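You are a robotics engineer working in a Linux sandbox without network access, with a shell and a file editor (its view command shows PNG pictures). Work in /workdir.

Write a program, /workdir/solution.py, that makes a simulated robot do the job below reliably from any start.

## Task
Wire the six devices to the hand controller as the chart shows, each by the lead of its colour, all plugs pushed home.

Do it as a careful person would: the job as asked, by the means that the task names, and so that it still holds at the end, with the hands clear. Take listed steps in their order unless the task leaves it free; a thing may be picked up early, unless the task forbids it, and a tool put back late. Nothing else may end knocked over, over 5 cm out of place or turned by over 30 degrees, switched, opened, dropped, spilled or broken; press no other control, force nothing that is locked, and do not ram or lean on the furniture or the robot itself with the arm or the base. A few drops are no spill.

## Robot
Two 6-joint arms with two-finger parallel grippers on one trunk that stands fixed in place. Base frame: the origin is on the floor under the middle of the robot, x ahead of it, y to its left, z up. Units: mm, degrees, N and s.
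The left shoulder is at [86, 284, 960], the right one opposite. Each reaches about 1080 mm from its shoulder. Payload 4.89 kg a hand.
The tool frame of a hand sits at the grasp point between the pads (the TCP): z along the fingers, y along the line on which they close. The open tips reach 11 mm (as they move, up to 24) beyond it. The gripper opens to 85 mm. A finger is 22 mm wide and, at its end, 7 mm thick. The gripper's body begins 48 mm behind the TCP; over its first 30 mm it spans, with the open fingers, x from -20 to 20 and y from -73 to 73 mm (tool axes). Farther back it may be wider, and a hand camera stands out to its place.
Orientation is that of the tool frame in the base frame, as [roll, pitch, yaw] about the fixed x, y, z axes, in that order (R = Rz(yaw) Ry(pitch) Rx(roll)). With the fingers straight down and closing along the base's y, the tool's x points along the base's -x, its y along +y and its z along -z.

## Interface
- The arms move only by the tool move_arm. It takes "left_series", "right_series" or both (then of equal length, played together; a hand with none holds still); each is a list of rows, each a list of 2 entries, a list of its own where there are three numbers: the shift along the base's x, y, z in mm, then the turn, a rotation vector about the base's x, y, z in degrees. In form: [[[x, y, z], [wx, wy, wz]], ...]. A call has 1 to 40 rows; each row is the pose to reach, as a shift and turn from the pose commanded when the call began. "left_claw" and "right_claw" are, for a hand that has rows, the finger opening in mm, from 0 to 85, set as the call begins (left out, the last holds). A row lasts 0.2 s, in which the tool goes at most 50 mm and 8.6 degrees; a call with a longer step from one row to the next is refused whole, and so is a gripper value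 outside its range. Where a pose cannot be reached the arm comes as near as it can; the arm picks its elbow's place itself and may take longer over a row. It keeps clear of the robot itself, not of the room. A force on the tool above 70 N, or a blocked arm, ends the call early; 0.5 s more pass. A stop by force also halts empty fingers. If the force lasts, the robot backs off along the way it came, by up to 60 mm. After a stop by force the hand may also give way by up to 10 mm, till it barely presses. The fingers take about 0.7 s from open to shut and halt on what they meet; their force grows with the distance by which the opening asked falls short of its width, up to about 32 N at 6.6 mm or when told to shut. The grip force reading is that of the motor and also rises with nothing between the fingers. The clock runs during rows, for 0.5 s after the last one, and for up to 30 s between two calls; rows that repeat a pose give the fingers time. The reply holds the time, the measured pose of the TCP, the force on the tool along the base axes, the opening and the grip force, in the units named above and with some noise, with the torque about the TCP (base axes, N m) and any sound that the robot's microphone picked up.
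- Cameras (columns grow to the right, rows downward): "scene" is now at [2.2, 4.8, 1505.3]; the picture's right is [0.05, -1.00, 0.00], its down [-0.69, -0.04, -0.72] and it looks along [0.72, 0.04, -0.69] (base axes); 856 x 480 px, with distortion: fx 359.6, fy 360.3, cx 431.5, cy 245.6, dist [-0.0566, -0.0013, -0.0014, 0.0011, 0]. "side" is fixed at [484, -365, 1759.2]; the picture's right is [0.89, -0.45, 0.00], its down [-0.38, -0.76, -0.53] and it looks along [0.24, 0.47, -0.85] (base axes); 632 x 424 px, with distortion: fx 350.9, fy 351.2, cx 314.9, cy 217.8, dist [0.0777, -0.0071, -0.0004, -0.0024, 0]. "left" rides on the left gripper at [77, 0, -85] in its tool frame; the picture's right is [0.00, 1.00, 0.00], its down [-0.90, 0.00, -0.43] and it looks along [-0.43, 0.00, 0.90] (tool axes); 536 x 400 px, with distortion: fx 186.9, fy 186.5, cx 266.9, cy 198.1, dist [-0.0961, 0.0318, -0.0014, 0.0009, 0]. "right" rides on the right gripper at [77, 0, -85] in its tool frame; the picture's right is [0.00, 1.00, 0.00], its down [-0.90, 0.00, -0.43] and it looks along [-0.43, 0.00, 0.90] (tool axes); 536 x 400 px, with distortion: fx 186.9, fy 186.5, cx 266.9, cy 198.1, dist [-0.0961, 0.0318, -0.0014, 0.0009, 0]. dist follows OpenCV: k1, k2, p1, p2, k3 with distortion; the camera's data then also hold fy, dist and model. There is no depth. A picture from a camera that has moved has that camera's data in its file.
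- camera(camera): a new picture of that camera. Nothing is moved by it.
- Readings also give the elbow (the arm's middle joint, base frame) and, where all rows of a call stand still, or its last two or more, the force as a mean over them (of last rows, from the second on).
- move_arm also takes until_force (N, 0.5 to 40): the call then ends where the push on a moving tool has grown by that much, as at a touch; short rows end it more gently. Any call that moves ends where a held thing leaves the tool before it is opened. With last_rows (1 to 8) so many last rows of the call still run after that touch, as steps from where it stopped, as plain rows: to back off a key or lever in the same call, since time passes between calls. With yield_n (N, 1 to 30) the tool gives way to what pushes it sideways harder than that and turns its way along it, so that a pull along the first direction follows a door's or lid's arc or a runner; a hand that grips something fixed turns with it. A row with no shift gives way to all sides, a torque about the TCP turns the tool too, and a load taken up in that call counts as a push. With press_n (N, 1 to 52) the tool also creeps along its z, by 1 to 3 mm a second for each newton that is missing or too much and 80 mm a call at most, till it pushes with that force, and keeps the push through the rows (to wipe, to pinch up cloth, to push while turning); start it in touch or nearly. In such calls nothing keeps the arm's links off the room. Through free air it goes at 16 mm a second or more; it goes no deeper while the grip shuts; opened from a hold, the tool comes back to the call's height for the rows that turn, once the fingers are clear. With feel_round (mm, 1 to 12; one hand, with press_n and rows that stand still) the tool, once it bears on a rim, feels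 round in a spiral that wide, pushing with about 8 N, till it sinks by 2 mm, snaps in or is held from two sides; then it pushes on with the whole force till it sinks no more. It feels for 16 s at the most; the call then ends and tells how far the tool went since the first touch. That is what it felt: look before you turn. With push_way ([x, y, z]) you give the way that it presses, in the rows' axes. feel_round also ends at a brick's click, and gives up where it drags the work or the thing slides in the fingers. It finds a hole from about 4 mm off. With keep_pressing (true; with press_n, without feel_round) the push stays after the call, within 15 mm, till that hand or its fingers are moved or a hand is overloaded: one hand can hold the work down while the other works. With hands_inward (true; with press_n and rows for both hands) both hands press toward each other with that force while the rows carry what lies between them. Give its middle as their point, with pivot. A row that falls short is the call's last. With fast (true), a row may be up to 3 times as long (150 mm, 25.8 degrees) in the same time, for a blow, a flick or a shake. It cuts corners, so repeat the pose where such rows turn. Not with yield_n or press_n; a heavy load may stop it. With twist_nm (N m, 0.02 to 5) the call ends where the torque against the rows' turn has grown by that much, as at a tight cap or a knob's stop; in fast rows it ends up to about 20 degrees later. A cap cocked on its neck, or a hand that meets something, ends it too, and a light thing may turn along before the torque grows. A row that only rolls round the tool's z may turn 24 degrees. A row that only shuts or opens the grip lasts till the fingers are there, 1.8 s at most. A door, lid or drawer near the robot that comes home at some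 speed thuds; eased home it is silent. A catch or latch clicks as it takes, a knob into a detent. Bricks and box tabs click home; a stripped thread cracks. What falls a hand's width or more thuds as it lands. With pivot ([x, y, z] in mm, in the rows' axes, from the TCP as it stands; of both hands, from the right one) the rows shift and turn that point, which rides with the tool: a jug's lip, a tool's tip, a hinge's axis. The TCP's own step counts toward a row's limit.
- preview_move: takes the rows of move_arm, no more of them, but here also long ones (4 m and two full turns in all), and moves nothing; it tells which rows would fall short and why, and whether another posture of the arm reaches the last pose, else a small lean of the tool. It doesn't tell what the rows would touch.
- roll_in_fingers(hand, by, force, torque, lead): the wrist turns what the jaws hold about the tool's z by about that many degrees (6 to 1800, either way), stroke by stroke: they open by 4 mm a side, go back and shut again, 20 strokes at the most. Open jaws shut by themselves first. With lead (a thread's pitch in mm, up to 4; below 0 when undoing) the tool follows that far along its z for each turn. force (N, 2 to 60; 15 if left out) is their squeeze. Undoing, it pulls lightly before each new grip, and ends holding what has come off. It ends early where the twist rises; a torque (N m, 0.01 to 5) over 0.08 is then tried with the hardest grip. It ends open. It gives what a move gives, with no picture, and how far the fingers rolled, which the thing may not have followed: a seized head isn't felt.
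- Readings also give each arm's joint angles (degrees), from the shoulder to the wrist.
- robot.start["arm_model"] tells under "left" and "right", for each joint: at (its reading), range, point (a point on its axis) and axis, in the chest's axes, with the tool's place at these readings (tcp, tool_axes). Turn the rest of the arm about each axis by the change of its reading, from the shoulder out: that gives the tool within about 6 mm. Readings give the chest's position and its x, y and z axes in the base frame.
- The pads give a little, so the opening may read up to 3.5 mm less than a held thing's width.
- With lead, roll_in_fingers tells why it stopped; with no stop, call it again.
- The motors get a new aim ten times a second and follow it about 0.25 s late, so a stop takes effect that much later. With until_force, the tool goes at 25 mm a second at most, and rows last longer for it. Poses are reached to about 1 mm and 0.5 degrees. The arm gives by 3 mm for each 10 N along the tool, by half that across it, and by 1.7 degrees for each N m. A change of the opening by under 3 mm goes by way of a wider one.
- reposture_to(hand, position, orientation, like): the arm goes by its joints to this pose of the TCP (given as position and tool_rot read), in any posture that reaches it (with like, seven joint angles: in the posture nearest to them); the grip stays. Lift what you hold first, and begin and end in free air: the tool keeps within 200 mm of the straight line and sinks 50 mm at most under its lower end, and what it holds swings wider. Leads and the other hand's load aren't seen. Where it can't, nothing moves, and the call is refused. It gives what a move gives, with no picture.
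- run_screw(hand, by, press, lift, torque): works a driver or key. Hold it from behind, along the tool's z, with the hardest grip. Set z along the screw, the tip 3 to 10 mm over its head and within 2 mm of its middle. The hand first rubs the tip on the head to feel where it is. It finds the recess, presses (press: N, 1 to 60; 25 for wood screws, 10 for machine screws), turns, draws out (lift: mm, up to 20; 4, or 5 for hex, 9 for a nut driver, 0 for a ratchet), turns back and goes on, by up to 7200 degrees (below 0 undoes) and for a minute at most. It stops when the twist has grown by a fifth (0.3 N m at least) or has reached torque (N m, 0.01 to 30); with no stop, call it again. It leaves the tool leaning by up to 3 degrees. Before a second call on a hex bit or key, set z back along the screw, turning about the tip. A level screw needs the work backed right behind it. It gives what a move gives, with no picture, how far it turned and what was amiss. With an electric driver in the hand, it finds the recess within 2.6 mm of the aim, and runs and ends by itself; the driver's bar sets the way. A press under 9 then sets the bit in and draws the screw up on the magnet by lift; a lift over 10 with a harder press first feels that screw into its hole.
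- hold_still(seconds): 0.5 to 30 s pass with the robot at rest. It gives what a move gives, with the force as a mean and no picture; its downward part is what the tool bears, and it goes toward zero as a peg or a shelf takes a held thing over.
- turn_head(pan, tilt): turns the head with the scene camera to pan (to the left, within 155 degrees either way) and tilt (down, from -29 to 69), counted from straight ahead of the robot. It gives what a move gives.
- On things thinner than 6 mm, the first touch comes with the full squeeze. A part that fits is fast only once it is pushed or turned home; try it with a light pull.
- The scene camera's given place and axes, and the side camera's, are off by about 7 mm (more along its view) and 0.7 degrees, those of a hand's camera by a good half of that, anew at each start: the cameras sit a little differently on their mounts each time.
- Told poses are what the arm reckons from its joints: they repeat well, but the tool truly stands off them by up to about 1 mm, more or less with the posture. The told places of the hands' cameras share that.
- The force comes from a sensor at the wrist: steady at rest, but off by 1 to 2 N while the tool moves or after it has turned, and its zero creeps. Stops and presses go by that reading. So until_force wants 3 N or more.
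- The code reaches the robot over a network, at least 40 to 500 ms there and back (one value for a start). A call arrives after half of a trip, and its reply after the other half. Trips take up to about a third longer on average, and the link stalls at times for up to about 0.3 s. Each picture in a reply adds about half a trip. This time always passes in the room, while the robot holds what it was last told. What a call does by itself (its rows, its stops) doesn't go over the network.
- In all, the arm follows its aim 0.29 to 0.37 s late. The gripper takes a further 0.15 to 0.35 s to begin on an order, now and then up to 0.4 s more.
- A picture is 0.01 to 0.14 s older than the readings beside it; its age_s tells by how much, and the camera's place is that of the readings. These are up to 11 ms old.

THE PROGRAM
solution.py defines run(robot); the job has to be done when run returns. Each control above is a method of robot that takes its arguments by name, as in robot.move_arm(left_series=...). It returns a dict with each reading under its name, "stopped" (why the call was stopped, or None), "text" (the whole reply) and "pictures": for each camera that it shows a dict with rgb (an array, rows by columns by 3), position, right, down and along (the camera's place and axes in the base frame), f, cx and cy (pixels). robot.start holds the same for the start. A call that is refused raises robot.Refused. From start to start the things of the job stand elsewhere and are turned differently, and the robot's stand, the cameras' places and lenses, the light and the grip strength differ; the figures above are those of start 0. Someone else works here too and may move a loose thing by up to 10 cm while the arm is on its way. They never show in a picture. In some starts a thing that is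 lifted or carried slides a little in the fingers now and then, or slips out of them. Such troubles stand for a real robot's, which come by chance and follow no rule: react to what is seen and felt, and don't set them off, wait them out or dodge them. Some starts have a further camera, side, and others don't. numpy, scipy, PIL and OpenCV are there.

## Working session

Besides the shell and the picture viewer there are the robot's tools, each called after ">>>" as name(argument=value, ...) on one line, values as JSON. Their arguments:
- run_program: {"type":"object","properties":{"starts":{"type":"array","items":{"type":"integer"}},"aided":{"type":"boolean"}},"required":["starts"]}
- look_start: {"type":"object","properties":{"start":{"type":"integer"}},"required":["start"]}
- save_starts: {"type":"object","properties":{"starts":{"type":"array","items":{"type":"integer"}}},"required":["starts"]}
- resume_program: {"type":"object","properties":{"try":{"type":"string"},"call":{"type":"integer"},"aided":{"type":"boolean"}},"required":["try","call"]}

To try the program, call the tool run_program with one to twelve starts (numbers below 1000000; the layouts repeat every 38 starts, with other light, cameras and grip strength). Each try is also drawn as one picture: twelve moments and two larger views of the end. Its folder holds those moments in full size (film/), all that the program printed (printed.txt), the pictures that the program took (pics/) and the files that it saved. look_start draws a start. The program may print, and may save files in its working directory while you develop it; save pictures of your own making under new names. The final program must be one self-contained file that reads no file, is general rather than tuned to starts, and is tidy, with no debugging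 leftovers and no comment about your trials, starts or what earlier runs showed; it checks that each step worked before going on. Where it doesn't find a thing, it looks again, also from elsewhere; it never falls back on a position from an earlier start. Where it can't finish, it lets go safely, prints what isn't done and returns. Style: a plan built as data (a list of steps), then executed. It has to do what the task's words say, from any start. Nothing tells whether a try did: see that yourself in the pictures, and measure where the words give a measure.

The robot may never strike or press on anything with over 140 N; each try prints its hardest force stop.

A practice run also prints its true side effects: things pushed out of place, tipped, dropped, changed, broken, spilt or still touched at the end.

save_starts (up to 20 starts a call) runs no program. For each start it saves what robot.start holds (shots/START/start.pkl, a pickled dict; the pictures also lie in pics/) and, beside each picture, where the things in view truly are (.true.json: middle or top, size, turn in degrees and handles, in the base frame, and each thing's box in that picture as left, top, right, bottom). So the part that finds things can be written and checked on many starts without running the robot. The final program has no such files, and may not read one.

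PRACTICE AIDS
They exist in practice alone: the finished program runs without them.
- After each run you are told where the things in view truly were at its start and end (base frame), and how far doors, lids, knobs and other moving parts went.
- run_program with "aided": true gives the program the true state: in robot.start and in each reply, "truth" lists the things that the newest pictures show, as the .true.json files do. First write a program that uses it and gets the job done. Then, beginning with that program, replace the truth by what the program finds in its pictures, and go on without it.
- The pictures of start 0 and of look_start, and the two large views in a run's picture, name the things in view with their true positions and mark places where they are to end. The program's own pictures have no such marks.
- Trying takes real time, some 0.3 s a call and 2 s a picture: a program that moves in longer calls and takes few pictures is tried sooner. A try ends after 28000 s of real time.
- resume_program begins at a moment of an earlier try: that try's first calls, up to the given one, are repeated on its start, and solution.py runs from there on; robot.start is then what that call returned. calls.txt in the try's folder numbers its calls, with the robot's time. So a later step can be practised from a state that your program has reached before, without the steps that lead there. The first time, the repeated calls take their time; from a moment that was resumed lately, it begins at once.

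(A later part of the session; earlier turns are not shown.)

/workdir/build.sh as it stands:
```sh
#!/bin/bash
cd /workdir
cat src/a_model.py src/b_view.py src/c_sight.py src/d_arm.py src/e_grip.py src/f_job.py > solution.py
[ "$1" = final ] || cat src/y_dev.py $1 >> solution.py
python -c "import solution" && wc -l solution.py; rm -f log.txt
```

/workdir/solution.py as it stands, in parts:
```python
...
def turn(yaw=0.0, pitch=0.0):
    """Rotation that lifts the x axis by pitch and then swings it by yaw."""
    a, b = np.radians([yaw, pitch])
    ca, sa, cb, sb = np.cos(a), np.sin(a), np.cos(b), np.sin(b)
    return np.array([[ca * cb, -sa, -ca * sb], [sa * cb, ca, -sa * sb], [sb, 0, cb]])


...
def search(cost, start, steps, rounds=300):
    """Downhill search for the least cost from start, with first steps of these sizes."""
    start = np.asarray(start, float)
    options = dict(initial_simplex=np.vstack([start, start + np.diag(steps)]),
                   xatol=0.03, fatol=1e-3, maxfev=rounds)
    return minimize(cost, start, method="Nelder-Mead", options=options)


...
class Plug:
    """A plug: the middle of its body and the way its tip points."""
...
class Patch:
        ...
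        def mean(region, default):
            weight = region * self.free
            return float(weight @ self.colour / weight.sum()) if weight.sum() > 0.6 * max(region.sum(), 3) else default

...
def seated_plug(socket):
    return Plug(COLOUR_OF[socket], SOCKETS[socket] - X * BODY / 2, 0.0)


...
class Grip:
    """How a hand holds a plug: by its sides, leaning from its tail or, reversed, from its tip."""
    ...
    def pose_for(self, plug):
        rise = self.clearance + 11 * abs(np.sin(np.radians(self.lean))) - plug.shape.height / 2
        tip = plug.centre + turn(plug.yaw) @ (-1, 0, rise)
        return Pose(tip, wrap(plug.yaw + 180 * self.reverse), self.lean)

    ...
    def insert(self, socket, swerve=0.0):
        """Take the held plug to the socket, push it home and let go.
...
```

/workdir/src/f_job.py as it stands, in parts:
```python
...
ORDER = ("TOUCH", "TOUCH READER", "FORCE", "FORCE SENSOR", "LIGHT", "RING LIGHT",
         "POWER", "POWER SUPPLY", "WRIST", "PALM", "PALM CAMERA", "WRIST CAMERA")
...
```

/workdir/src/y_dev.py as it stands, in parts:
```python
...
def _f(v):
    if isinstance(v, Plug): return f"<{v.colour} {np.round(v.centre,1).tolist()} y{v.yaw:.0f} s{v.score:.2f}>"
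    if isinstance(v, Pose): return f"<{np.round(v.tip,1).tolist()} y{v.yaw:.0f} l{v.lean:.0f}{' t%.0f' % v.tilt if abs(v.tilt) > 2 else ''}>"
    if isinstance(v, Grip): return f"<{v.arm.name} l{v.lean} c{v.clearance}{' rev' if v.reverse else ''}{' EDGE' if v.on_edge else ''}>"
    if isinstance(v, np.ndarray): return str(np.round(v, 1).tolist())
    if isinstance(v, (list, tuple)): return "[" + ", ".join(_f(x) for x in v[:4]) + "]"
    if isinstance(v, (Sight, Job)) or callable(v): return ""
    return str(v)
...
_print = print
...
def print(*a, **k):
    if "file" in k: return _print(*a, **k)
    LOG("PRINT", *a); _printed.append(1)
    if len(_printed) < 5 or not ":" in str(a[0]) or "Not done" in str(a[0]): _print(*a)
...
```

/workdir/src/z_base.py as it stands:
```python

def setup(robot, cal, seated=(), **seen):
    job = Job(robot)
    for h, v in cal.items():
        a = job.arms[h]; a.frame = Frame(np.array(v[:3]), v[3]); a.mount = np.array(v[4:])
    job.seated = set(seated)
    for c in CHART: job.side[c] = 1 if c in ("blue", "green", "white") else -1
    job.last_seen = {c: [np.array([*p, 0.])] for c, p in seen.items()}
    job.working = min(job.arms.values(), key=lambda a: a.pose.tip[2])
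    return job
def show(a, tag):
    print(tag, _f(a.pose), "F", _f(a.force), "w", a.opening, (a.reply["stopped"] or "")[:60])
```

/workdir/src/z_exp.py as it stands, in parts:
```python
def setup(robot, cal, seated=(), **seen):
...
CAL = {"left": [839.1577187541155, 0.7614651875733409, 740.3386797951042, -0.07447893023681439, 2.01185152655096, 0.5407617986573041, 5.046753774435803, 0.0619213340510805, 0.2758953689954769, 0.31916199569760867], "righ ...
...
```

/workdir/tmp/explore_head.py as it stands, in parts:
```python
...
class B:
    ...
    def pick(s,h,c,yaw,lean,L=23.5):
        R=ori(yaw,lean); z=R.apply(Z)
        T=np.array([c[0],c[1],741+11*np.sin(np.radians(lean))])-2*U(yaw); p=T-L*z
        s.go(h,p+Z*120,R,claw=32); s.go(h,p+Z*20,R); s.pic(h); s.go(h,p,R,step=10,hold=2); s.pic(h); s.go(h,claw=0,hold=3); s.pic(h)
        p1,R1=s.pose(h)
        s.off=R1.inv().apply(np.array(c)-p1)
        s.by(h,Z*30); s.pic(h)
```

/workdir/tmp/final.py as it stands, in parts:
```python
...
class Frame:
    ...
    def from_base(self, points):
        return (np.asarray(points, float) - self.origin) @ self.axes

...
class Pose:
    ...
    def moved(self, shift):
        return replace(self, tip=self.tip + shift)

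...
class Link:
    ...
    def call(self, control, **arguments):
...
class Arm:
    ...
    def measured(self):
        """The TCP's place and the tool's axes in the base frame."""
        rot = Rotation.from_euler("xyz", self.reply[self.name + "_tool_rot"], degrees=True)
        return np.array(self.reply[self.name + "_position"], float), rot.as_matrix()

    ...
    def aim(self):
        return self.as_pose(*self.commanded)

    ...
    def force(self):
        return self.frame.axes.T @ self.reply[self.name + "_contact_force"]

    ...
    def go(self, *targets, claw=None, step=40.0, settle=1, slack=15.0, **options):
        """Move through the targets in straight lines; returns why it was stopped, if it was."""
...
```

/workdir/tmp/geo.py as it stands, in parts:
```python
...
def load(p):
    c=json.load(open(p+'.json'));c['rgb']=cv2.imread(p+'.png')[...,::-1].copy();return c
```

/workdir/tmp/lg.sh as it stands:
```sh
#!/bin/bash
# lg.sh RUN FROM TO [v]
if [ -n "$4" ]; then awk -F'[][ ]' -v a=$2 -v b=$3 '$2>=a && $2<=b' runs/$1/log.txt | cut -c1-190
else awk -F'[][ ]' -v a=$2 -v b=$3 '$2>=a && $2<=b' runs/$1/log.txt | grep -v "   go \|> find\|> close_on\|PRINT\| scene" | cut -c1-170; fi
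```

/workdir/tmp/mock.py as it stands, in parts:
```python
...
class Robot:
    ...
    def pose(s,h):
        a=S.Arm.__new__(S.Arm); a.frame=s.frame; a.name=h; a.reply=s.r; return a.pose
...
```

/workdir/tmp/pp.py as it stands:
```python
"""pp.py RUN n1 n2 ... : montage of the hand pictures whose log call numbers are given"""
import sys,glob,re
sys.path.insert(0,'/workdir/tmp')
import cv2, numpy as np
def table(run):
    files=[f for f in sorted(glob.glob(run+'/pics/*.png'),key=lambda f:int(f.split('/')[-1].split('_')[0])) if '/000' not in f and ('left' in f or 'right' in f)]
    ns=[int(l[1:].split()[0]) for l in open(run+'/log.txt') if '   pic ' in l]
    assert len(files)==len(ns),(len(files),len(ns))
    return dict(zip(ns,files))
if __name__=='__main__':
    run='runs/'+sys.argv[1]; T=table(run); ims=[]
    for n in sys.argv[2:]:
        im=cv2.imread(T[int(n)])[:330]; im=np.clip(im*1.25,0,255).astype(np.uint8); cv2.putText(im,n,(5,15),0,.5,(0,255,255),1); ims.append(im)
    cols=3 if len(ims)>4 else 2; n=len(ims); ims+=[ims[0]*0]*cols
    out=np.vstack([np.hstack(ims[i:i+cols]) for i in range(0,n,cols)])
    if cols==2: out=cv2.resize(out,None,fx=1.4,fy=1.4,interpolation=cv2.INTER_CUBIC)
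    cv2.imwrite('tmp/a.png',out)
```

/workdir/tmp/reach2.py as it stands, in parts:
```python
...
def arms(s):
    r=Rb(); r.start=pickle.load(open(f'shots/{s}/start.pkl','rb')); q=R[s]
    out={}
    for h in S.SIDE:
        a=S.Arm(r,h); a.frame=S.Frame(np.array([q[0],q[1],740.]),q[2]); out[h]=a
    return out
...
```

```bash
cd /workdir && tmp/lg.sh 016_start17 308 330 v; python tmp/pp.py 016_start17 311 313
```

```text
[308 796]    go l <[-17.7, -68.6, 31.1] y-0 l20> F [0.1, -0.5, 0.2] w 30.0 {'claw': 29.8} 
[309 798] == fill PALM CAMERA 0
[309 798] > find  white
[312 802]    pic left <[-59.1, 260.8, 175.7] y0 l5> w 85.1
[312 802] < find [<white [-100.7, 194.2, 5.5] y73 s0.69>]
[312 802] > examine <left l20 c1.5> <white [-100.7, 194.2, 5.5] y73 s0.69>
[313 807]    go l <[-100.6, 193.7, 65.4] y73 l20> F [-3.4, 3.2, 0.3] w 30.8 {'claw': 31} 
[314 807]    pic left <[-100.6, 193.7, 65.4] y73 l20> w 30.8
[314 807]       true white [-100.0, 194.2, 4.5] 73.0
[314 807] < examine [<white [-100.9, 194.9, 5.5] y73 s0.73>, ]
[314 807] > close_on <left l20 c1.5> <white [-100.9, 194.9, 5.5] y73 s0.73>
[316 812]    go l <[-100.5, 194.5, 5.8] y73 l20> F [0.3, -0.9, 1.2] w 30.8 {'until_force': 7} 
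[317 814]    go l <[-100.0, 192.4, 13.0] y73 l20> F [0.0, -1.5, 5.4] w 2.5 {'claw': 0} the force on the tool pa
[317 814] !! close_on the grip on the white plug reads 2.5 mm
[317 814] scene
[318 814] PRINT the white lead to PALM CAMERA: the grip on the white plug reads 2.5 mm
[318 814] > let_go 
[319 816]    go l <[-100.9, 192.7, 13.6] y73 l20> F [1.0, -1.0, 2.3] w 15.7 {'claw': 15.5} 
[319 816] == fill PALM CAMERA 1
[319 816] > find  white
[322 822]    pic left <[-61.2, 195.2, 174.0] y0 l5> w 85.1
[322 822] < find [<white [-94.1, 201.6, 5.5] y78 s0.75>]
[322 822] > examine <left l20 c1.5> <white [-94.1, 201.6, 5.5] y78 s0.75>
[323 827]    go l <[-95.2, 201.6, 64.3] y78 l20> F [-0.1, -0.2, -0.5] w 30.8 {'claw': 31} 
[324 827]    pic left <[-95.2, 201.6, 64.3] y78 l20> w 30.8
[324 827]       true white [-93.0, 201.2, 4.5] 78.0
[324 827] < examine [<white [-93.7, 204.3, 5.5] y77 s0.88>, ]
[324 827] > close_on <left l20 c1.5> <white [-93.7, 204.3, 5.5] y77 s0.88>
[326 832]    go l <[-95.3, 204.6, 4.7] y77 l20> F [0.1, 0.4, 0.8] w 30.8 {'until_force': 7} 
[327 834]    go l <[-95.3, 204.6, 4.7] y77 l20> F [0.2, 0.3, 0.9] w 17.1 {'claw': 0} 
[327 834] < close_on <left l20 c1.5>
[327 834] > insert <left l20 c1.5> PALM CAMERA 0Traceback (most recent call last):
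  File "/workdir/tmp/pp.py", line 13, in <module>
    im=cv2.imread(T[int(n)])[:330]; im=np.clip(im*1.25,0,255).astype(np.uint8); cv2.putText(im,n,(5,15),0,.5,(0,255,255),1); ims.append(im)
                  ~^^^^^^^^
KeyError: 311
```

```bash
cd /workdir && python tmp/pp.py 016_start17 312 314 322 324
```

```text
(no output)
```

View /workdir/tmp/a.png

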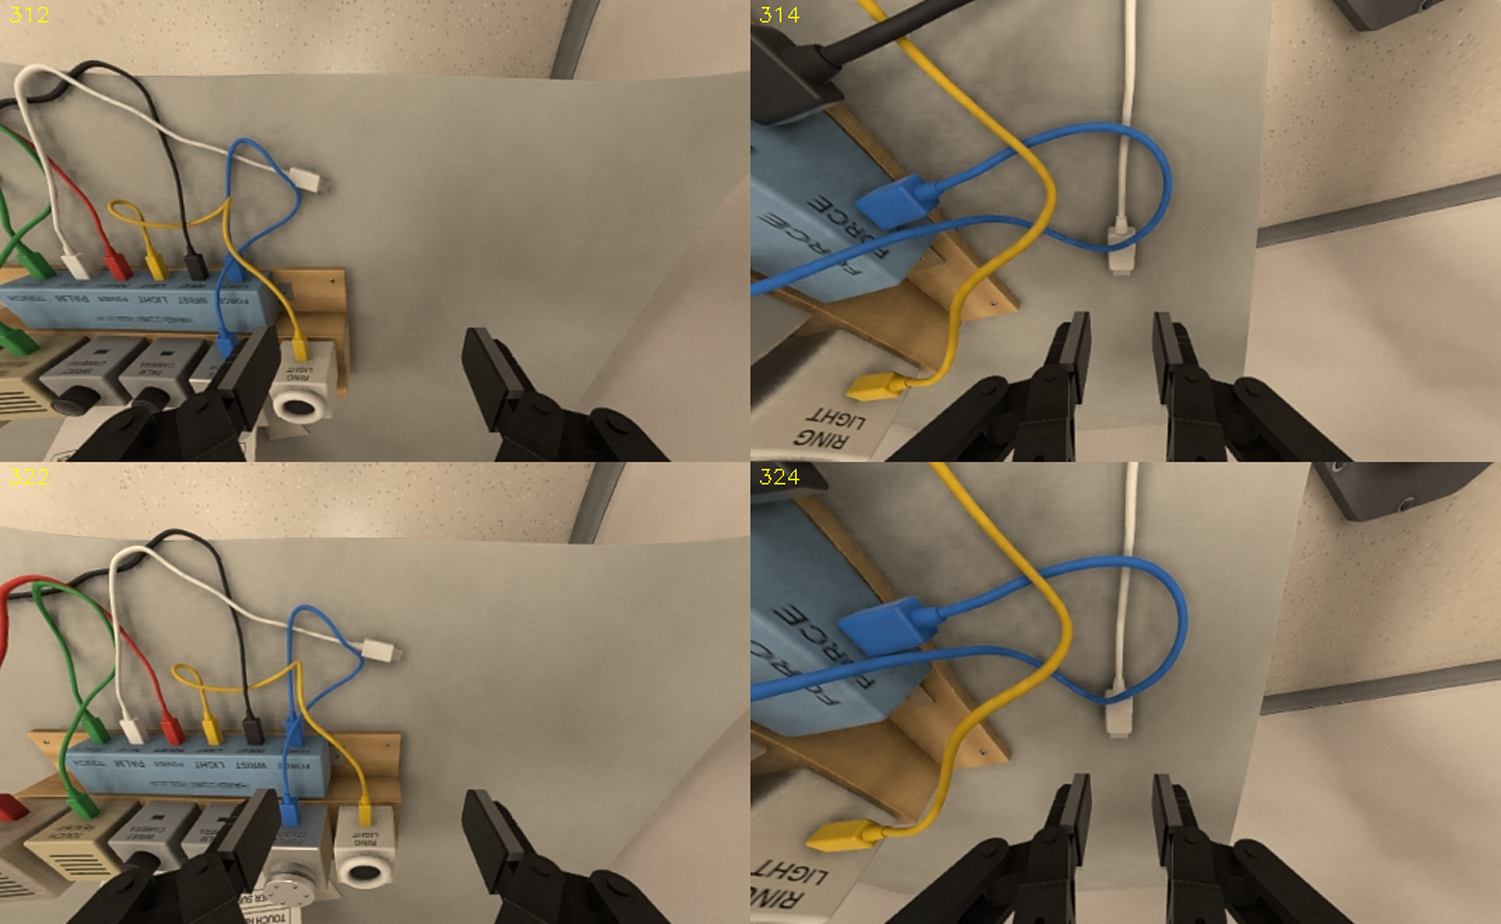

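```bash
cd /workdir && tmp/lg.sh 016_start10 60 200 | grep -v "   pic" | head -90; python - <<'E'
import pickle
s=pickle.load(open('shots/0/start.pkl','rb'))
for k in ('left','right'):
    print({a:b for a,b in s['arm_model'][k].items()})
print([k for k in s])
E
```

```text
[062 125] > insert <left l20 c1.5> TOUCH 0
[069 141] < is_fast True
[071 144] == fill TOUCH READER 0
[076 150]       true blue [-28.4, 277.3, 6.7] 15.0
[085 165] < find []
[085 165] > unplug  TOUCH
[085 165] > grip_seated  TOUCH
[089 175] < close_on <right l20 c1.5>
[089 175] < grip_seated <right l20 c1.5>
[089 175] > draw_out <right l20 c1.5> TOUCH
[091 179] < unplug <right l20 c1.5>
[091 179] > put_down  <right l20 c1.5> TOUCH
[091 179] < best_spot <green [-70.0, -90.0, 6.0] y-35 s0.00>
[091 179] > hoist <right l20 c1.5> <green [-70.0, -90.0, 6.0] y-35 s0.00> [-85.0, 185.0, 0.0]
[095 209] > lay <right l20 c1.5> <green [-70.0, -90.0, 6.0] y-35 s0.00>
[101 218] == fill TOUCH READER 1
[104 222] < find [<green [-161.6, 125.1, 6.0] y117 s0.91>, <green [-71.4, -89.1, 6.0] y-73 s0.87>]
[105 227] > examine <left l20 c1.5> <green [-161.6, 125.1, 6.0] y117 s0.91>
[108 233]       true green [-163.0, 125.9, 5.7] 117.0
[108 233] < examine [<green [-161.8, 123.7, 6.0] y118 s1.04>, ]
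[111 239] < close_on <left l20 c1.5>
[111 239] > hoist <left l20 c1.5> <green [-15.0, -115.0, 32.0] y0 s0.00> [-85.0, 160.0, 0.0]
[116 272] > insert <left l20 c1.5> TOUCH 0
[123 287] < is_fast True
[126 290] == fill TOUCH READER 2
[129 294] < find [<green [-110.6, 175.1, 6.0] y126 s0.90>]
[129 294] > examine <left l20 c1.5 rev> <green [-110.6, 175.1, 6.0] y126 s0.90>
[131 298]       true green [-111.8, 175.0, 6.7] 126.0
[131 298] < examine [<green [-109.7, 173.6, 6.0] y126 s1.03>, ]
[134 304] < close_on <left l20 c1.5 rev>
[134 304] > put_down  <left l20 c1.5 rev> TOUCH READER
[134 304] < best_spot <green [-85.0, 135.0, 6.0] y75 s0.00>
[134 304] > lay <left l20 c1.5 rev> <green [-85.0, 135.0, 6.0] y75 s0.00>
[141 318] == fill TOUCH READER 3
[144 324] < find [<green [-85.9, 150.2, 6.0] y118 s0.90>]
[144 324] > examine <left l20 c1.5> <green [-85.9, 150.2, 6.0] y118 s0.90>
[147 331]       true green [-87.0, 150.9, 7.7] 117.0
[147 331] < examine [<green [-86.5, 149.4, 6.0] y117 s1.01>, ]
[150 337] < close_on <left l20 c1.5>
[150 337] > insert <left l20 c1.5> TOUCH READER 0
[156 370] > draw_out <left l20 c1.5> TOUCH READER
[157 373] !! insert the plug did not go home in TOUCH READER
[157 373] > put_down  <left l20 c1.5> TOUCH READER
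[157 373] < best_spot <green [-85.0, 135.0, 6.0] y75 s0.00>
[157 373] > lay <left l20 c1.5> <green [-85.0, 135.0, 6.0] y75 s0.00>
[164 384] == fill TOUCH READER 4
[167 390] < find [<green [-96.1, 132.6, 6.0] y46 s0.88>]
[167 390] > examine <left l20 c1.5> <green [-96.1, 132.6, 6.0] y46 s0.88>
[169 394]       true green [-93.1, 135.4, 5.7] -157.0
[169 394] < examine [<green [-96.5, 132.1, 6.0] y47 s1.06>, ]
[172 400] !! close_on the grip on the green plug reads 0.0 mm
[173 400] > let_go 
[173 400] == fill TOUCH READER 5
[176 405] < find [<green [-91.6, 129.9, 6.0] y48 s0.89>]
[176 405] > examine <left l20 c1.5> <green [-91.6, 129.9, 6.0] y48 s0.89>
[178 408]       true green [-88.1, 133.5, 5.7] -155.0
[178 408] < examine [<green [-92.1, 129.6, 6.0] y48 s1.06>, ]
[181 414] !! close_on the grip on the green plug reads 0.0 mm
[182 414] > let_go 
[182 414] == fill TOUCH READER 6
[185 420]       true green [-85.1, 131.5, 5.7] -155.0
[189 425]       true blue [-28.4, 277.3, 6.7] 15.0
[196 437] < find [<green [-88.1, 128.3, 6.0] y47 s0.88>]
[196 437] > drag  <green [-88.1, 128.3, 6.0] y47 s0.88>
[199 444] < best_spot <green [-58.1, 158.3, 6.0] y47 s0.88>
{'at': [-10.67, 14.89, 0.0, 93.09, 107.98, 89.99, -10.7], 'range': [[-170.0, 170.0], [-95.0, 112.0], [0.0, 0.0], [2.0, 164.0], [-66.0, 273.0], [-170.0, 170.0], [-175.0, 175.0]], 'point': [[60.0, 420.0, 0.0], [85.6, 284.4, 0.0], [85.6, 284.4, 0.0], [168.6, 433.3, 410.7], [535.0, 502.4, 289.7], [558.5, 377.6, 289.7], [656.8, 396.1, 189.7]], 'axis': [[0.0, 0.0, -1.0], [-0.1851, 0.9827, 0.0], [0.0, 0.0, 0.0], [-0.1851, 0.9827, 0.0], [0.1851, -0.9827, 0.0], [0.9827, 0.1851, -0.0001], [0.0001, 0.0002, 1.0]], 'slides': [False, False, False, False, False, False, False], 'tcp': [656.8, 396.0, 47.6], 'tool_axes': [[-1.0, 0.0006, 0.0001],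 [0.0006, 1.0, -0.0002], [-0.0001, -0.0002, -1.0]]}
{'at': [17.97, 8.8, 0.0, 87.09, 96.11, 89.94, 18.02], 'range': [[-170.0, 170.0], [-95.0, 112.0], [0.0, 0.0], [2.0, 164.0], [-66.0, 273.0], [-170.0, 170.0], [-175.0, 175.0]], 'point': [[60.0, -420.0, 0.0], [17.4, -288.7, 0.0], [17.4, -288.7, 0.0], [119.7, -393.3, 420.0], [490.6, -273.0, 379.7], [451.4, -152.2, 379.7], [546.9, -121.1, 280.1]], 'axis': [[0.0, 0.0, 1.0], [-0.3086, 0.9512, 0.0], [0.0, 0.0, 0.0], [-0.3086, 0.9512, 0.0], [0.3086, -0.9512, 0.0], [-0.9512, -0.3086, -0.0037], [0.0032, 0.0021, -1.0]], 'slides': [False, False, False, False, False, False, False], 'tcp': [547.3, -120.8, 138.1], 'tool_axes': [[-1.0, 0.0008, -0.0032], [0.0007, 1.0, 0.0021], [0.0032, 0.0021, -1.0]]}
['stopped', 'text', 'clock', 'left_position', 'left_tool_rot', 'left_contact_force', 'left_ft_torque', 'left_gripper_width', 'left_finger_force', 'left_joint angles', 'left_elbow', 'right_position', 'right_tool_rot', 'right_contact_force', 'right_ft_torque', 'right_gripper_width', 'right_finger_force', 'right_joint angles', 'right_elbow', 'chest position', 'chest axes', 'head pan, tilt', 'pictures', 'arm_model']
```

```bash
cd /workdir && tmp/lg.sh 016_start10 157 183 v; cat tmp/cal.py
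```

```text
[157 373]    go l <[20.7, -118.4, 92.8] y2 l14> F [-0.6, 0.5, -0.2] w 12.1 {} 
[157 373] !! insert the plug did not go home in TOUCH READER
[157 373] PRINT TOUCH READER: the plug did not go home in TOUCH READER
[157 373] > put_down  <left l20 c1.5> TOUCH READER
[157 373] < best_spot <green [-85.0, 135.0, 6.0] y75 s0.00>
[157 373] > lay <left l20 c1.5> <green [-85.0, 135.0, 6.0] y75 s0.00>
[161 382]    go l <[-80.5, 127.5, 14.2] y77 l14> F [-0.1, 0.2, 0.0] w 12.1 {'until_force': 6} 
[162 383]    go l <[-80.5, 127.5, 14.3] y77 l14> F [0.1, 0.2, 0.2] w 24.8 {'claw': 25.1} 
[163 384] scene
[164 384] == fill TOUCH READER 4
[164 384] > find  green
[167 390]    pic left <[-57.5, 130.2, 184.0] y3 l-1> w 85.2
[167 390] < find [<green [-96.1, 132.6, 6.0] y46 s0.88>]
[167 390] > examine <left l20 c1.5> <green [-96.1, 132.6, 6.0] y46 s0.88>
[168 394]    go l <[-93.1, 125.4, 73.1] y48 l13> F [0.6, -0.5, -1.0] w 26.4 {'claw': 26} 
[169 394]    pic left <[-93.1, 125.4, 73.1] y48 l13> w 26.4
[169 394]       true green [-93.1, 135.4, 5.7] -157.0
[169 394] < examine [<green [-96.5, 132.1, 6.0] y47 s1.06>, ]
[169 394] > close_on <left l20 c1.5> <green [-96.5, 132.1, 6.0] y47 s1.06>
[171 398]    go l <[-93.5, 125.3, 13.6] y49 l13> F [-0.1, -0.2, 0.6] w 26.4 {'until_force': 7} 
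[172 400]    go l <[-93.6, 125.0, 14.2] y49 l13> F [-0.1, -0.4, 2.0] w 0.0 {'claw': 0} 
[172 400] !! close_on the grip on the green plug reads 0.0 mm
[172 400] scene
[173 400] PRINT the green lead to TOUCH READER: the grip on the green plug reads 0.0 mm
[173 400] > let_go 
[173 400] == fill TOUCH READER 5
[173 400] > find  green
[176 405]    pic left <[-57.2, 128.2, 183.3] y3 l-1> w 84.8
[176 405] < find [<green [-91.6, 129.9, 6.0] y48 s0.89>]
[176 405] > examine <left l20 c1.5> <green [-91.6, 129.9, 6.0] y48 s0.89>
[177 408]    go l <[-89.1, 123.2, 73.5] y50 l14> F [0.1, -0.2, -0.2] w 26.4 {'claw': 26} 
[178 408]    pic left <[-89.1, 123.2, 73.5] y50 l14> w 26.4
[178 408]       true green [-88.1, 133.5, 5.7] -155.0
[178 408] < examine [<green [-92.1, 129.6, 6.0] y48 s1.06>, ]
[178 408] > close_on <left l20 c1.5> <green [-92.1, 129.6, 6.0] y48 s1.06>
[180 412]    go l <[-89.5, 123.2, 13.7] y50 l14> F [0.1, 0.0, 0.0] w 26.4 {'until_force': 7} 
[181 414]    go l <[-89.6, 122.9, 14.3] y50 l14> F [0.1, 0.1, 2.6] w 0.0 {'claw': 0} 
[181 414] !! close_on the grip on the green plug reads 0.0 mm
[181 414] scene
[182 414] PRINT the green lead to TOUCH READER: the grip on the green plug reads 0.0 mm
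[182 414] > let_go 
[182 414] == fill TOUCH READER 6
[182 414] > find  green
import sys
print("CAL = {"+", ".join('"%s": %s'%(l.split()[3],l.split(' ',4)[4].strip()) for l in open(f'/workdir/runs/{sys.argv[1]}/log.txt') if ' CAL ' in l)+"}")
```

```bash
cd /workdir && cat > tmp/drift.py <<'E'
import sys,glob,re,numpy as np
sys.path.insert(0,'/workdir')
import solution as S
PO=r'<(\[.*?\]) y(-?\d+) l(-?\d+)'
rows=[]
for run in sorted(r for a in sys.argv[1:] for r in glob.glob('runs/'+a)):
    L=open(run+'/log.txt').read().split('\n'); true=None; pick=None
    for i,l in enumerate(L):
        if 'true ' in l: m=re.search(r'true (\w+) (\[.*\])',l); true=(m[1],np.array(eval(m[2])))
        if '> close_on' in l:
            m=re.search(r'<(\w+) l(-?\d+) c([\d.]+)( rev)?> <(\w+) (\[.*?\]) y(-?\d+)',l)
            g=S.Grip(None,float(m[2]),bool(m[4]),float(m[3])); pl=S.Plug(m[5],np.array(eval(m[6])),float(m[7]))
            n=[x for x in L[i:i+4] if "'claw': 0" in x]
            if n:
                q=re.search(PO,n[0]); e=(np.array(eval(q[1]))-g.pose_for(pl).tip)@S.turn(pl.yaw); pick=(e,float(q[3])-g.lean,true[1][2]-pl.centre[2]+1 if true and true[0]==pl.colour else np.nan)
        if '> insert' in l:
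            m=re.search(r'<(\w+) l(-?\d+) c([\d.]+)> ([A-Z ]+) (-?\d+)',l)
            g=S.Grip(None,float(m[2]),False,float(m[3])); pl=S.seated_plug(m[4]); home=g.pose_for(pl)
            for j in range(i+1,i+12):
                if "'until_force': 17" in L[j]: break
            else: continue
            q=re.search(PO,L[j-1])
            if not q: continue
            e=np.array(eval(q[1]))-home.tip
            rows.append(('snap' in L[j],pl.colour,run[5:],L[j][:5],g.clearance,pick[0].round(1),pick[1],round(pick[2],1),e[1:].round(1),float(q[3])-g.lean,float(q[2])))
for ok in (True,False):
    R=[r for r in rows if r[0]==ok]; print(ok,len(R),'pick rms',np.sqrt(np.mean([r[5]**2 for r in R],0)).round(2),'ins mean',np.mean([r[8] for r in R],0).round(2),'rms',np.sqrt(np.mean([r[8]**2 for r in R],0)).round(2),'diff z', np.std([r[8][1]-r[5][2] for r in R]).round(2))
for r in sorted([r for r in rows if not r[0]],key=lambda r:r[1:4]): print(*r[1:])
E
python tmp/drift.py '01[46]*'
```

```text
True 184 pick rms [0.57 0.58 0.44] ins mean [ 0.05 -0.09] rms [0.74 0.44] diff z 0.36
False 37 pick rms [0.95 1.12 1.4 ] ins mean [-0.16  0.28] rms [1.54 1.41] diff z 0.53
black 014_start0 [227  1.5 [-0.9 -2.  -0.1] 0.0 -1.3 [-2.5 -0.5] 0.0 -0.0
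black 016_start12 [584  1.5 [0.  0.2 0.7] 1.0 -0.5 [0.1 0.5] 1.0 0.0
black 016_start13 [318  1.5 [ 0.6 -2.2 -0.4] 0.0 -0.6 [-2.7 -0.4] 0.0 -0.0
black 016_start15 [227  1.5 [ 0.9  2.1 -0.5] 0.0 -0.9 [ 2.6 -0.1] 0.0 0.0
black 016_start18 [251  1.5 [0.6 1.6 0.2] 0.0 -0.1 [ 1.5 -0.1] 0.0 1.0
black 016_start4 [227  1.5 [0.2 1.7 0.2] 1.0 0.2 [1.5 0.3] 1.0 0.0
blue 014_start0 [106  1.5 [ 0.3 -1.5 -0.4] 0.0 0.7 [-1.7 -0.3] 0.0 -0.0
blue 014_start2 [124  1.5 [-0.2 -0.7  0.1] 1.0 0.6 [-1.3  0.5] 0.0 0.0
blue 014_start34 [123  1.5 [1.2 0.5 0. ] 0.0 4.5 [ 1.3 -0.2] 0.0 0.0
blue 016_start12 [125  1.5 [0.5 1.  1.3] 0.0 4.4 [1.6 0. ] 0.0 0.0
blue 016_start13 [151  1.5 [-0.1 -1.8 -0.3] 0.0 0.1 [-1.4 -0.4] 0.0 -0.0
blue 016_start17 [105  1.5 [0.9 0.9 0.1] 0.0 0.5 [1.1 0.1] 0.0 0.0
blue 016_start18 [150  1.5 [ 0.9  0.1 -0.6] 0.0 0.6 [2.  0.1] 0.0 0.0
blue 016_start4 [124  1.5 [1.7 0.4 0.3] 0.0 0.8 [1.6 0.3] 0.0 0.0
blue 016_start9 [105  1.5 [ 0.6 -1.  -0.4] 0.0 1.2 [-1.1  0. ] 0.0 -0.0
green 014_start2 [084  1.5 [-0.3 -0.8 -0.4] 0.0 0.6 [-1.  -0.2] 0.0 -0.0
green 014_start8 [084  1.5 [ 0.2 -0.2  0.3] 0.0 1.8 [0.5 0.1] 0.0 0.0
green 016_start10 [155  1.5 [ 0.4 -0.8  1. ] 1.0 2.7 [0.  1.5] 1.0 -0.0
green 016_start10 [267  1.5 [ 3.2 -2.4  7.7] -6.0 6.7 [-4.1  8.2] -6.0 2.0
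green 016_start10 [298  1.5 [ 0.   0.1 -0.3] 0.0 4.7 [ 0.1 -0.7] 0.0 -0.0
green 016_start18 [085  1.5 [ 0.4 -0.4 -0.4] 0.0 2.4 [ 0.4 -0.3] 0.0 -0.0
red 014_start2 [204  1.5 [ 2.4 -0.5 -0.4] 0.0 nan [-2.8 -0.4] 0.0 -0.0
red 014_start5 [206  1.5 [-1.8  0.   0.1] 0.0 nan [2.4 0.5] 0.0 0.0
white 014_start0 [250  1.5 [ 0.3 -1.1  0.2] 0.0 0.2 [-1.6  0.2] 0.0 -1.0
white 014_start0 [269  1.5 [ 0.3 -2.2  1.9] 0.0 0.2 [ 0.4 -0.4] 0.0 0.0
white 014_start2 [278  1.5 [-0.3 -0.6 -0.2] 0.0 2.1 [-0.3  0.4] 0.0 -0.0
white 014_start3 [265  1.5 [-0.  -0.4  1. ] 0.0 2.4 [0.3 0.3] 0.0 0.0
white 016_start15 [250  1.5 [-1.   1.5  0.4] 0.0 -0.3 [1.3 0.3] 0.0 0.0
white 016_start9 [248  1.5 [ 0.4 -0.8 -0.8] 0.0 0.7 [-1.6 -0.5] 0.0 -0.0
yellow 014_start34 [199  4.5 [0.1 0.4 0.3] 0.0 2.5 [-0.1  0.3] 0.0 0.0
yellow 016_start13 [192  4.5 [ 0.9 -0.9  0.7] 0.0 -0.1 [-0.9  0.6] 0.0 -0.0
yellow 016_start13 [222  1.5 [0.2 0.1 0.1] 0.0 1.9 [-0.7  0.3] 0.0 -0.0
yellow 016_start17 [165  1.5 [-0.  -0.1  1. ] 0.0 0.9 [-0.5  0.6] 0.0 -0.0
yellow 016_start17 [188  1.5 [ 1.   0.1 -0.4] 0.0 3.5 [ 0.9 -0.3] 0.0 -0.0
yellow 016_start21 [180  4.5 [ 1.1 -0.2  0.2] 0.0 3.1 [-1.3  0. ] 0.0 0.0
yellow 016_start21 [297  1.5 [-0.1  0.5 -0.3] 0.0 1.1 [ 0.2 -0.1] 0.0 0.0
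yellow 016_start21 [343  4.5 [0.2 0.6 0.4] 0.0 4.1 [-0.3  0.1] 0.0 0.0
```

```bash
cd /workdir && python - <<'E'
import json,glob
f=glob.glob('shots/0/pics/*scene*.true.json')[0]
d=json.load(open(f))
print(type(d)); 
for t in (d if isinstance(d,list) else d['things']):
    if 'yellow' in t['name']: print(t)
E
for a in "016_start17 162 167" "016_start17 185 190" "016_start21 177 182" "016_start21 294 299" "016_start21 340 347" "016_start10 152 157" "016_start13 189 195" "016_start13 219 226" "014_start34 196 202"; do echo "== $a"; tmp/lg.sh $a v | grep "   go"; done
```

```text
<class 'dict'>
{'name': 'yellow lead', 'centre': [804.0, -214.0, 743.0], 'corners': [[910.0, -260.0, 746.0], [910.0, -260.0, 746.0], [732.0, -172.0, 743.0], [728.0, -198.0, 742.0]], 'top_z': 746.0, 'box': [505, 225, 529, 267]}
{'name': 'yellow plug', 'centre': [898.0, -218.0, 746.0], 'size': [12.0, 12.0, 54.0], 'yaw': -105.0, 'tilt': 90, 'foot_top_z': [740.0, 752.0], 'box': [513, 221, 518, 232]}
{'name': 'yellow plug', 'centre': [935.0, -263.0, 746.0], 'size': [12.0, 12.0, 54.0], 'yaw': -98.0, 'tilt': 90, 'foot_top_z': [740.0, 752.0], 'box': [526, 214, 530, 225]}
== 016_start17 162 167
[164 402]    go r <[26.9, 189.5, 84.9] y-0 l20> F [-0.8, 9.8, -1.2] w 12.0 {} 
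[165 406]    go r <[42.7, 190.3, 86.3] y-0 l20> F [-1.0, -0.5, 1.8] w 12.0 {'until_force': 17} the force on the tool ch
[166 424]    go r <[43.4, 189.2, 89.3] y2 l12> F [-4.8, -2.5, 2.0] w 12.0 {'feel_round': 5} it sank and bears again,
[167 427]    go r <[18.2, 190.1, 83.8] y0 l20> F [0.7, 0.2, 0.2] w 12.0 {} 
== 016_start17 185 190
[187 469]    go l <[27.5, 190.9, 84.0] y-0 l20> F [1.2, -1.8, -0.5] w 12.0 {} 
[188 472]    go l <[44.4, 189.4, 85.0] y-0 l20> F [-0.7, -1.9, 0.8] w 12.0 {'until_force': 17} the force on the tool ch
[189 488]    go l <[44.8, 189.3, 88.3] y1 l12> F [-1.0, -0.1, 0.9] w 12.0 {'feel_round': 5} it sank and bears again,
[190 491]    go l <[18.3, 190.1, 84.4] y0 l20> F [0.5, 0.3, 0.3] w 12.0 {} 
== 016_start21 177 182
[179 484]    go r <[27.8, 188.7, 87.3] y0 l20> F [3.4, -0.6, 0.4] w 12.1 {} 
[180 488]    go r <[46.2, 189.9, 87.4] y0 l20> F [1.2, 2.4, 0.7] w 12.1 {'until_force': 17} the force on the tool ch
[182 509]    go r <[21.2, 181.6, 80.2] y-0 l20> F [0.4, 0.1, -0.3] w 12.1 {} 
== 016_start21 294 299
[296 808]    go r <[-36.8, 23.2, 31.2] y0 l20> F [-0.7, 0.2, -0.3] w 12.1 {} 
[297 812]    go r <[-20.6, 23.4, 31.4] y0 l20> F [0.7, 0.4, -1.5] w 12.1 {'until_force': 17} the force on the tool ch
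[298 827]    go r <[-20.1, 23.1, 33.1] y1 l16> F [-1.0, -0.3, 0.0] w 12.1 {'feel_round': 5} it sank and bears again,
[299 830]    go r <[-45.7, 23.0, 30.9] y0 l20> F [0.4, 0.1, 0.0] w 12.1 {} 
== 016_start21 340 347
[342 966]    go r <[-37.2, 22.7, 34.4] y0 l20> F [4.2, -0.9, 0.9] w 12.1 {} 
[343 969]    go r <[-25.9, 22.9, 33.6] y-0 l19> F [-3.0, -0.2, 0.1] w 12.1 {'until_force': 17} the force on the tool ch
[344 977]    go r <[-12.1, 23.6, 30.8] y0 l15> F [-2.7, -0.6, -0.4] w 12.1 {'feel_round': 5} it sank and bears again, heard: snap
[345 979]    go r <[-12.1, 23.6, 30.8] y0 l15> F [-0.2, 0.0, -0.2] w 12.1 {} 
[346 981]    go r <[-12.0, 23.6, 30.8] y0 l16> F [6.2, 0.6, -1.5] w 12.1 {} 
[347 983]    go r <[-12.0, 23.7, 31.0] y0 l15> F [-0.2, -0.1, 0.5] w 12.1 {'until_force': 12} the force on the tool ch
== 016_start10 152 157
[154 350]    go l <[27.1, -114.0, 85.8] y-0 l21> F [1.7, -1.8, -3.7] w 12.1 {} 
[155 352]    go l <[41.6, -114.0, 86.7] y-0 l21> F [-0.9, 0.7, 1.2] w 12.1 {'until_force': 17} the force on the tool ch
[157 373]    go l <[20.7, -118.4, 92.8] y2 l14> F [-0.6, 0.5, -0.2] w 12.1 {} 
== 016_start13 189 195
[191 448]    go r <[-35.9, 22.1, 34.9] y-0 l20> F [0.4, -0.2, 0.0] w 12.0 {} 
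[192 450]    go r <[-28.2, 23.0, 35.2] y-0 l20> F [0.1, 0.5, 0.8] w 12.0 {'until_force': 17} the force on the tool ch
[193 455]    go r <[-18.7, 23.6, 37.6] y-0 l15> F [-1.9, 0.1, -0.7] w 12.0 {'feel_round': 5} it sank and bears again,
[194 458]    go r <[-46.1, 23.5, 34.5] y-0 l20> F [0.7, -0.0, -0.2] w 12.0 {} 
== 016_start13 219 226
[221 550]    go r <[-37.1, 22.3, 31.6] y-0 l20> F [-0.0, -1.2, -0.9] w 12.0 {} 
[222 553]    go r <[-17.4, 23.7, 29.8] y0 l20> F [5.3, 1.2, -1.7] w 12.0 {'until_force': 17} the force on the tool ch
[223 555]    go r <[-16.9, 23.5, 30.2] y0 l19> F [-0.1, 0.5, 0.0] w 12.0 {'feel_round': 5} it sank and bears again, heard: snap
[224 556]    go r <[-16.9, 23.6, 30.1] y0 l19> F [0.6, 0.3, -0.3] w 12.0 {} 
[225 558]    go r <[-16.9, 23.6, 30.0] y0 l19> F [6.1, 0.5, -1.2] w 12.0 {} 
[226 560]    go r <[-15.8, 23.7, 30.2] y0 l19> F [2.5, -0.0, -0.1] w 12.0 {'until_force': 12} the force on the tool ch
== 014_start34 196 202
[198 465]    go l <[27.9, 189.9, 87.6] y0 l20> F [1.7, -0.9, -0.4] w 12.0 {} 
[199 468]    go l <[42.2, 189.8, 87.5] y0 l20> F [0.4, -0.4, -0.1] w 12.0 {'until_force': 17} the force on the tool ch
[200 485]    go l <[42.9, 188.4, 88.6] y3 l13> F [-2.1, 0.6, 0.9] w 12.0 {'feel_round': 5} it sank and bears again,
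[201 488]    go l <[18.1, 189.6, 87.6] y0 l20> F [0.4, 0.5, -0.8] w 12.0 {} 
```

```bash
cd /workdir && (cat src/z_base.py; python tmp/cal.py 016_start17; cat <<'E'
def truth(arm, colour, tag):
    r = arm.link.call("camera", camera=arm.name)
    for t in r.get("truth") or []:
        if t["name"] == colour + " plug":
            p = arm.frame.from_base(t["centre"])
            if np.linalg.norm(p - arm.pose.tip) < 30:
                _print(tag, _f(arm.pose), "F", _f(arm.force), "T", arm.reply[arm.name + "_ft_torque"], "| rel", _f(p - arm.pose.tip), "abs", _f(p), "yaw", t["yaw"], "tilt", t["tilt"], t["foot_top_z"], arm.link.sounds)
def _run(robot):
    job = setup(robot, CAL, ORDER[:5]); arm = job.arms["right"]
    truth(arm, "yellow", "front")
    for k in range(9):
        s = arm.go(arm.aim.moved(X * 2.5), settle=2)
        truth(arm, "yellow", str(k))
        if arm.force[0] < -20: break
E
) > src/z_exp.py; ./build.sh src/z_exp.py
```

```text
1361 solution.py
```

>>> resume_program(try="016_start17", call=164, aided=true)

```text
start 17: the program ran to its end; ended at 418 s after 20 calls; force stops 0; side effects: hc yellow lead a is still touched; picture: runs/017_start17/film.png
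truly, at the start (base frame, mm): yellow lead middle [759.0, -329.0, 744.0]; yellow plug middle [851.0, -329.0, 746.0], turned -117.0 degrees; yellow plug middle [885.0, -384.0, 746.0], turned -117.0 degrees; blue lead middle [771.0, 241.0, 743.0]; blue plug middle [861.0, 249.0, 747.0], turned -72.0 degrees; blue plug middle [903.0, 299.0, 747.0], turned -72.0 degrees; white lead middle [628.0, 460.0, 742.0]; white plug middle [692.0, 399.0, 745.0], turned -121.0 degrees; white plug middle [756.0, 400.0, 745.0], turned -121.0 degrees; black lead middle [653.0, -257.0, 742.0]; black plug middle [740.0, -272.0, 745.0], turned -113.0 degrees; black plug middle [777.0, -325.0, 745.0], turned -113.0 degrees; green lead middle [642.0, 348.0, 742.0]; green plug middle [724.0, 311.0, 746.0], turned -102.0 degrees; green plug middle [785.0, 333.0, 746.0], turned -102.0 degrees; red lead middle [761.0, -471.0, 742.0]
truly, at the end (base frame, mm): yellow lead middle [732.0, 46.0, 786.0]; yellow plug middle [837.0, 140.0, 827.0], turned -91.0 degrees; yellow plug middle [777.0, -27.0, 772.0], turned -90.0 degrees; blue lead middle [721.0, 90.0, 770.0]; blue plug middle [841.0, 64.0, 825.0], turned -90.0 degrees; blue plug middle [776.0, 65.0, 772.0], turned -90.0 degrees; white lead middle [628.0, 460.0, 742.0]; white plug middle [692.0, 399.0, 745.0], turned -121.0 degrees; white plug middle [756.0, 400.0, 745.0], turned -121.0 degrees; black lead middle [653.0, -257.0, 742.0]; black plug middle [740.0, -272.0, 745.0], turned -113.0 degrees; black plug middle [777.0, -325.0, 745.0], turned -113.0 degrees; green lead middle [704.0, -142.0, 773.0]; green plug middle [777.0, -165.0, 772.0], turned -90.0 degrees; green plug middle [841.0, -164.0, 825.0], turned -90.0 degrees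; red lead middle [761.0, -471.0, 742.0]
front <[27.0, 189.6, 84.9] y-0 l20> F [-0.8, 9.8, -1.2] T [-1.21, -0.09, -0.48] | rel [4.9, -1.5, 0.0] abs [32.0, 188.1, 84.9] yaw -90.0 tilt 86 [817.0, 834.0] []
0 <[29.7, 189.9, 84.7] y-0 l20> F [-1.0, 10.1, -1.2] T [-1.22, -0.13, -0.5] | rel [4.3, -0.8, -0.8] abs [34.0, 189.1, 83.9] yaw -90.0 tilt 86 [817.0, 834.0] []
1 <[31.6, 190.0, 84.9] y-0 l20> F [-1.0, 10.0, -1.0] T [-1.22, -0.12, -0.49] | rel [4.3, -0.9, 0.0] abs [36.0, 189.1, 84.9] yaw -90.0 tilt 86 [817.0, 834.0] []
2 <[34.4, 190.3, 85.3] y-0 l20> F [-1.6, 10.0, -0.6] T [-1.22, -0.08, -0.5] | rel [4.6, -1.2, -0.4] abs [39.0, 189.1, 84.9] yaw -90.0 tilt 86 [818.0, 834.0] []
3 <[37.3, 190.2, 86.5] y-0 l20> F [-1.5, 9.7, 1.2] T [-1.26, -0.17, -0.55] | rel [4.7, -1.1, -0.6] abs [42.0, 189.1, 85.9] yaw -90.0 tilt 86 [819.0, 835.0] []
4 <[38.2, 190.1, 86.4] y-0 l20> F [-5.0, 8.5, 2.3] T [-1.29, -0.1, -0.57] | rel [4.7, -1.0, -0.5] abs [43.0, 189.1, 85.9] yaw -90.0 tilt 86 [819.0, 835.0] []
5 <[40.5, 190.3, 86.3] y-0 l20> F [-6.1, 7.7, 1.7] T [-1.27, -0.17, -0.56] | rel [4.5, -1.2, -0.4] abs [45.0, 189.1, 85.9] yaw -90.0 tilt 86 [819.0, 835.0] []
6 <[40.9, 190.3, 86.4] y-0 l20> F [-11.6, 6.7, 2.3] T [-1.35, -0.02, -0.64] | rel [5.1, -1.2, -0.5] abs [46.0, 189.1, 85.9] yaw -91.0 tilt 85 [819.0, 835.0] []
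7 <[42.1, 190.4, 86.4] y-0 l20> F [-16.4, 7.3, 2.8] T [-1.31, 0.04, -0.6] | rel [4.9, -1.3, -0.5] abs [47.0, 189.1, 85.9] yaw -90.0 tilt 85 [819.0, 835.0] []
8 <[43.2, 190.1, 86.2] y-0 l20> F [-21.1, 5.9, 3.3] T [-1.35, 0.11, -0.64] | rel [4.8, -1.0, -0.3] abs [48.0, 189.1, 85.9] yaw -91.0 tilt 85 [819.0, 835.0] []
clock 417.5 calls 20
```

```bash
cd /workdir && (cat src/z_base.py; python tmp/cal.py 016_start17; cat <<'E'
def truth(arm, colour, tag):
    r = arm.link.call("camera", camera=arm.name)
    for t in r.get("truth") or []:
        if t["name"] == colour + " plug":
            p = arm.frame.from_base(t["centre"])
            if np.linalg.norm(p - arm.pose.tip) < 30:
                _print(tag, _f(arm.pose), "F", _f(arm.force), "T", arm.reply[arm.name + "_ft_torque"], "| rel", _f(p - arm.pose.tip), "abs", _f(p), "yaw", t["yaw"], "tilt", t["tilt"], t["foot_top_z"], arm.link.sounds)
def rocked(p, lean, yaw=0):
    arm = X * 20
    return replace(p, tip=p.tip + arm - turn(yaw, lean) @ arm, lean=p.lean + lean, yaw=p.yaw + yaw)
def _run(robot):
    job = setup(robot, CAL, ORDER[:5]); arm = job.arms["right"]
    truth(arm, "yellow", "front")
    s = arm.go(arm.aim.moved(X * 30), step=2, until_force=10); _print(arm.reply["text"][:300])
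    truth(arm, "yellow", "pushed")
    p = arm.aim
    way = (arm.frame.axes @ X).tolist()
    for l in (0, 3, 6):
        s = arm.go(rocked(p, l), settle=3, press_n=14, push_way=way); _print(s, arm.reply["clock"])
        truth(arm, "yellow", str(l))
        arm.commanded = arm.measured(); p = rocked(arm.aim, -l)
    _print(arm.reply["text"])
E
) > src/z_exp.py; ./build.sh src/z_exp.py
```

```text
1369 solution.py
```

>>> resume_program(try="016_start17", call=164, aided=true)

```text
start 17: the program ran to its end; ended at 412 s after 10 calls; force stops 0; side effects: hc yellow lead a is still touched; picture: runs/018_start17/film.png
truly, at the start (base frame, mm): yellow lead middle [759.0, -329.0, 744.0]; yellow plug middle [851.0, -329.0, 746.0], turned -117.0 degrees; yellow plug middle [885.0, -384.0, 746.0], turned -117.0 degrees; blue lead middle [771.0, 241.0, 743.0]; blue plug middle [861.0, 249.0, 747.0], turned -72.0 degrees; blue plug middle [903.0, 299.0, 747.0], turned -72.0 degrees; white lead middle [628.0, 460.0, 742.0]; white plug middle [692.0, 399.0, 745.0], turned -121.0 degrees; white plug middle [756.0, 400.0, 745.0], turned -121.0 degrees; black lead middle [653.0, -257.0, 742.0]; black plug middle [740.0, -272.0, 745.0], turned -113.0 degrees; black plug middle [777.0, -325.0, 745.0], turned -113.0 degrees; green lead middle [642.0, 348.0, 742.0]; green plug middle [724.0, 311.0, 746.0], turned -102.0 degrees; green plug middle [785.0, 333.0, 746.0], turned -102.0 degrees; red lead middle [761.0, -471.0, 742.0]
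truly, at the end (base frame, mm): yellow lead middle [733.0, 46.0, 783.0]; yellow plug middle [841.0, 140.0, 825.0], turned -90.0 degrees; yellow plug middle [777.0, -27.0, 772.0], turned -90.0 degrees; blue lead middle [721.0, 89.0, 769.0]; blue plug middle [841.0, 64.0, 825.0], turned -90.0 degrees; blue plug middle [776.0, 65.0, 772.0], turned -90.0 degrees; white lead middle [628.0, 460.0, 742.0]; white plug middle [692.0, 399.0, 745.0], turned -121.0 degrees; white plug middle [756.0, 400.0, 745.0], turned -121.0 degrees; black lead middle [653.0, -257.0, 742.0]; black plug middle [740.0, -272.0, 745.0], turned -113.0 degrees; black plug middle [777.0, -325.0, 745.0], turned -113.0 degrees; green lead middle [704.0, -142.0, 773.0]; green plug middle [777.0, -165.0, 772.0], turned -90.0 degrees; green plug middle [841.0, -164.0, 825.0], turned -90.0 degrees; red lead middle [761.0, -471.0, 742.0]
front <[27.0, 189.6, 84.9] y-0 l20> F [-0.8, 9.8, -1.2] T [-1.21, -0.09, -0.48] | rel [4.9, -1.5, 0.0] abs [32.0, 188.1, 84.9] yaw -90.0 tilt 86 [817.0, 834.0] []
clock: 405.5
left_position: [520.2, 390.6, 1133.0]
left_tool_rot: [-180.0, 0.3, -179.9]
left_contact_force: [0.9, -0.2, -0.2]
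left_ft_torque: [0.07, 0.13, 0.03]
left_gripper_width: 85.1
left_finger_force: 0.2
left_joint angles: [-13.3, -7.0, 0.0, 98.1, 91.4, 89.9, -13.2]
left_elbow: [11.2, 401.1, 13
pushed <[41.1, 190.3, 86.1] y-0 l21> F [0.6, 0.0, 1.4] T [-0.09, -0.11, -0.04] | rel [4.9, -1.2, -0.2] abs [46.0, 189.1, 85.9] yaw -90.0 tilt 86 [819.0, 835.0] []
None 407.4
0 <[42.2, 190.2, 86.3] y-0 l20> F [-13.5, -2.6, 3.6] T [-0.08, 0.14, -0.1] | rel [4.8, -1.1, -0.4] abs [47.0, 189.1, 85.9] yaw -90.0 tilt 85 [819.0, 835.0] []
None 409.3
3 <[44.6, 190.2, 85.0] y-0 l23> F [-9.5, -3.0, 3.7] T [-0.08, 0.03, -0.14] | rel [5.4, -1.1, -0.1] abs [50.0, 189.1, 84.9] yaw -91.0 tilt 88 [819.0, 833.0] []
None 411.2
6 <[47.1, 190.2, 83.5] y-0 l26> F [-15.3, -3.4, 3.5] T [-0.18, 0.21, -0.18] | rel [4.8, -1.1, 0.4] abs [52.0, 189.1, 83.9] yaw -90.0 tilt 91 [818.0, 831.0] ['snap']
clock: 411.2
left_position: [519.6, 390.5, 1133.3]
left_tool_rot: [-180.0, 0.3, -179.9]
left_contact_force: [1.1, 0.0, -0.1]
left_mean force: [1.09, -0.13, -0.03]
left_ft_torque: [0.04, 0.17, 0.02]
left_gripper_width: 85.1
left_finger_force: 0.1
left_joint angles: [-13.3, -7.0, 0.0, 98.1, 91.4, 89.9, -13.2]
left_elbow: [11.2, 401.1, 1382.1]
right_position: [826.0, 141.2, 845.8]
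right_tool_rot: [-179.6, 25.6, -179.9]
right_contact_force: [-15.3, -3.4, 3.5]
right_mean force: [-11.95, -2.89, 2.53]
right_ft_torque: [-0.18, 0.21, -0.18]
right_gripper_width: 12.0
right_finger_force: 37.8
right_joint angles: [31.5, 66.0, 0.0, 39.7, 127.8, 103.4, 28.9]
right_elbow: [387.0, -210.9, 1133.1]
right joints allow a turn about the tool's z of: [140.0, -200.0]
chest position: [-0.5, -0.0, 960.1]
chest axes: [[1.0, 0.0, 0.0005], [0.0, 1.0, 0.0001], [-0.0005, -0.0001, 1.0]]
head pan, tilt: [2.3, 46.4]
heard: snap
clock 411.2 calls 10
```

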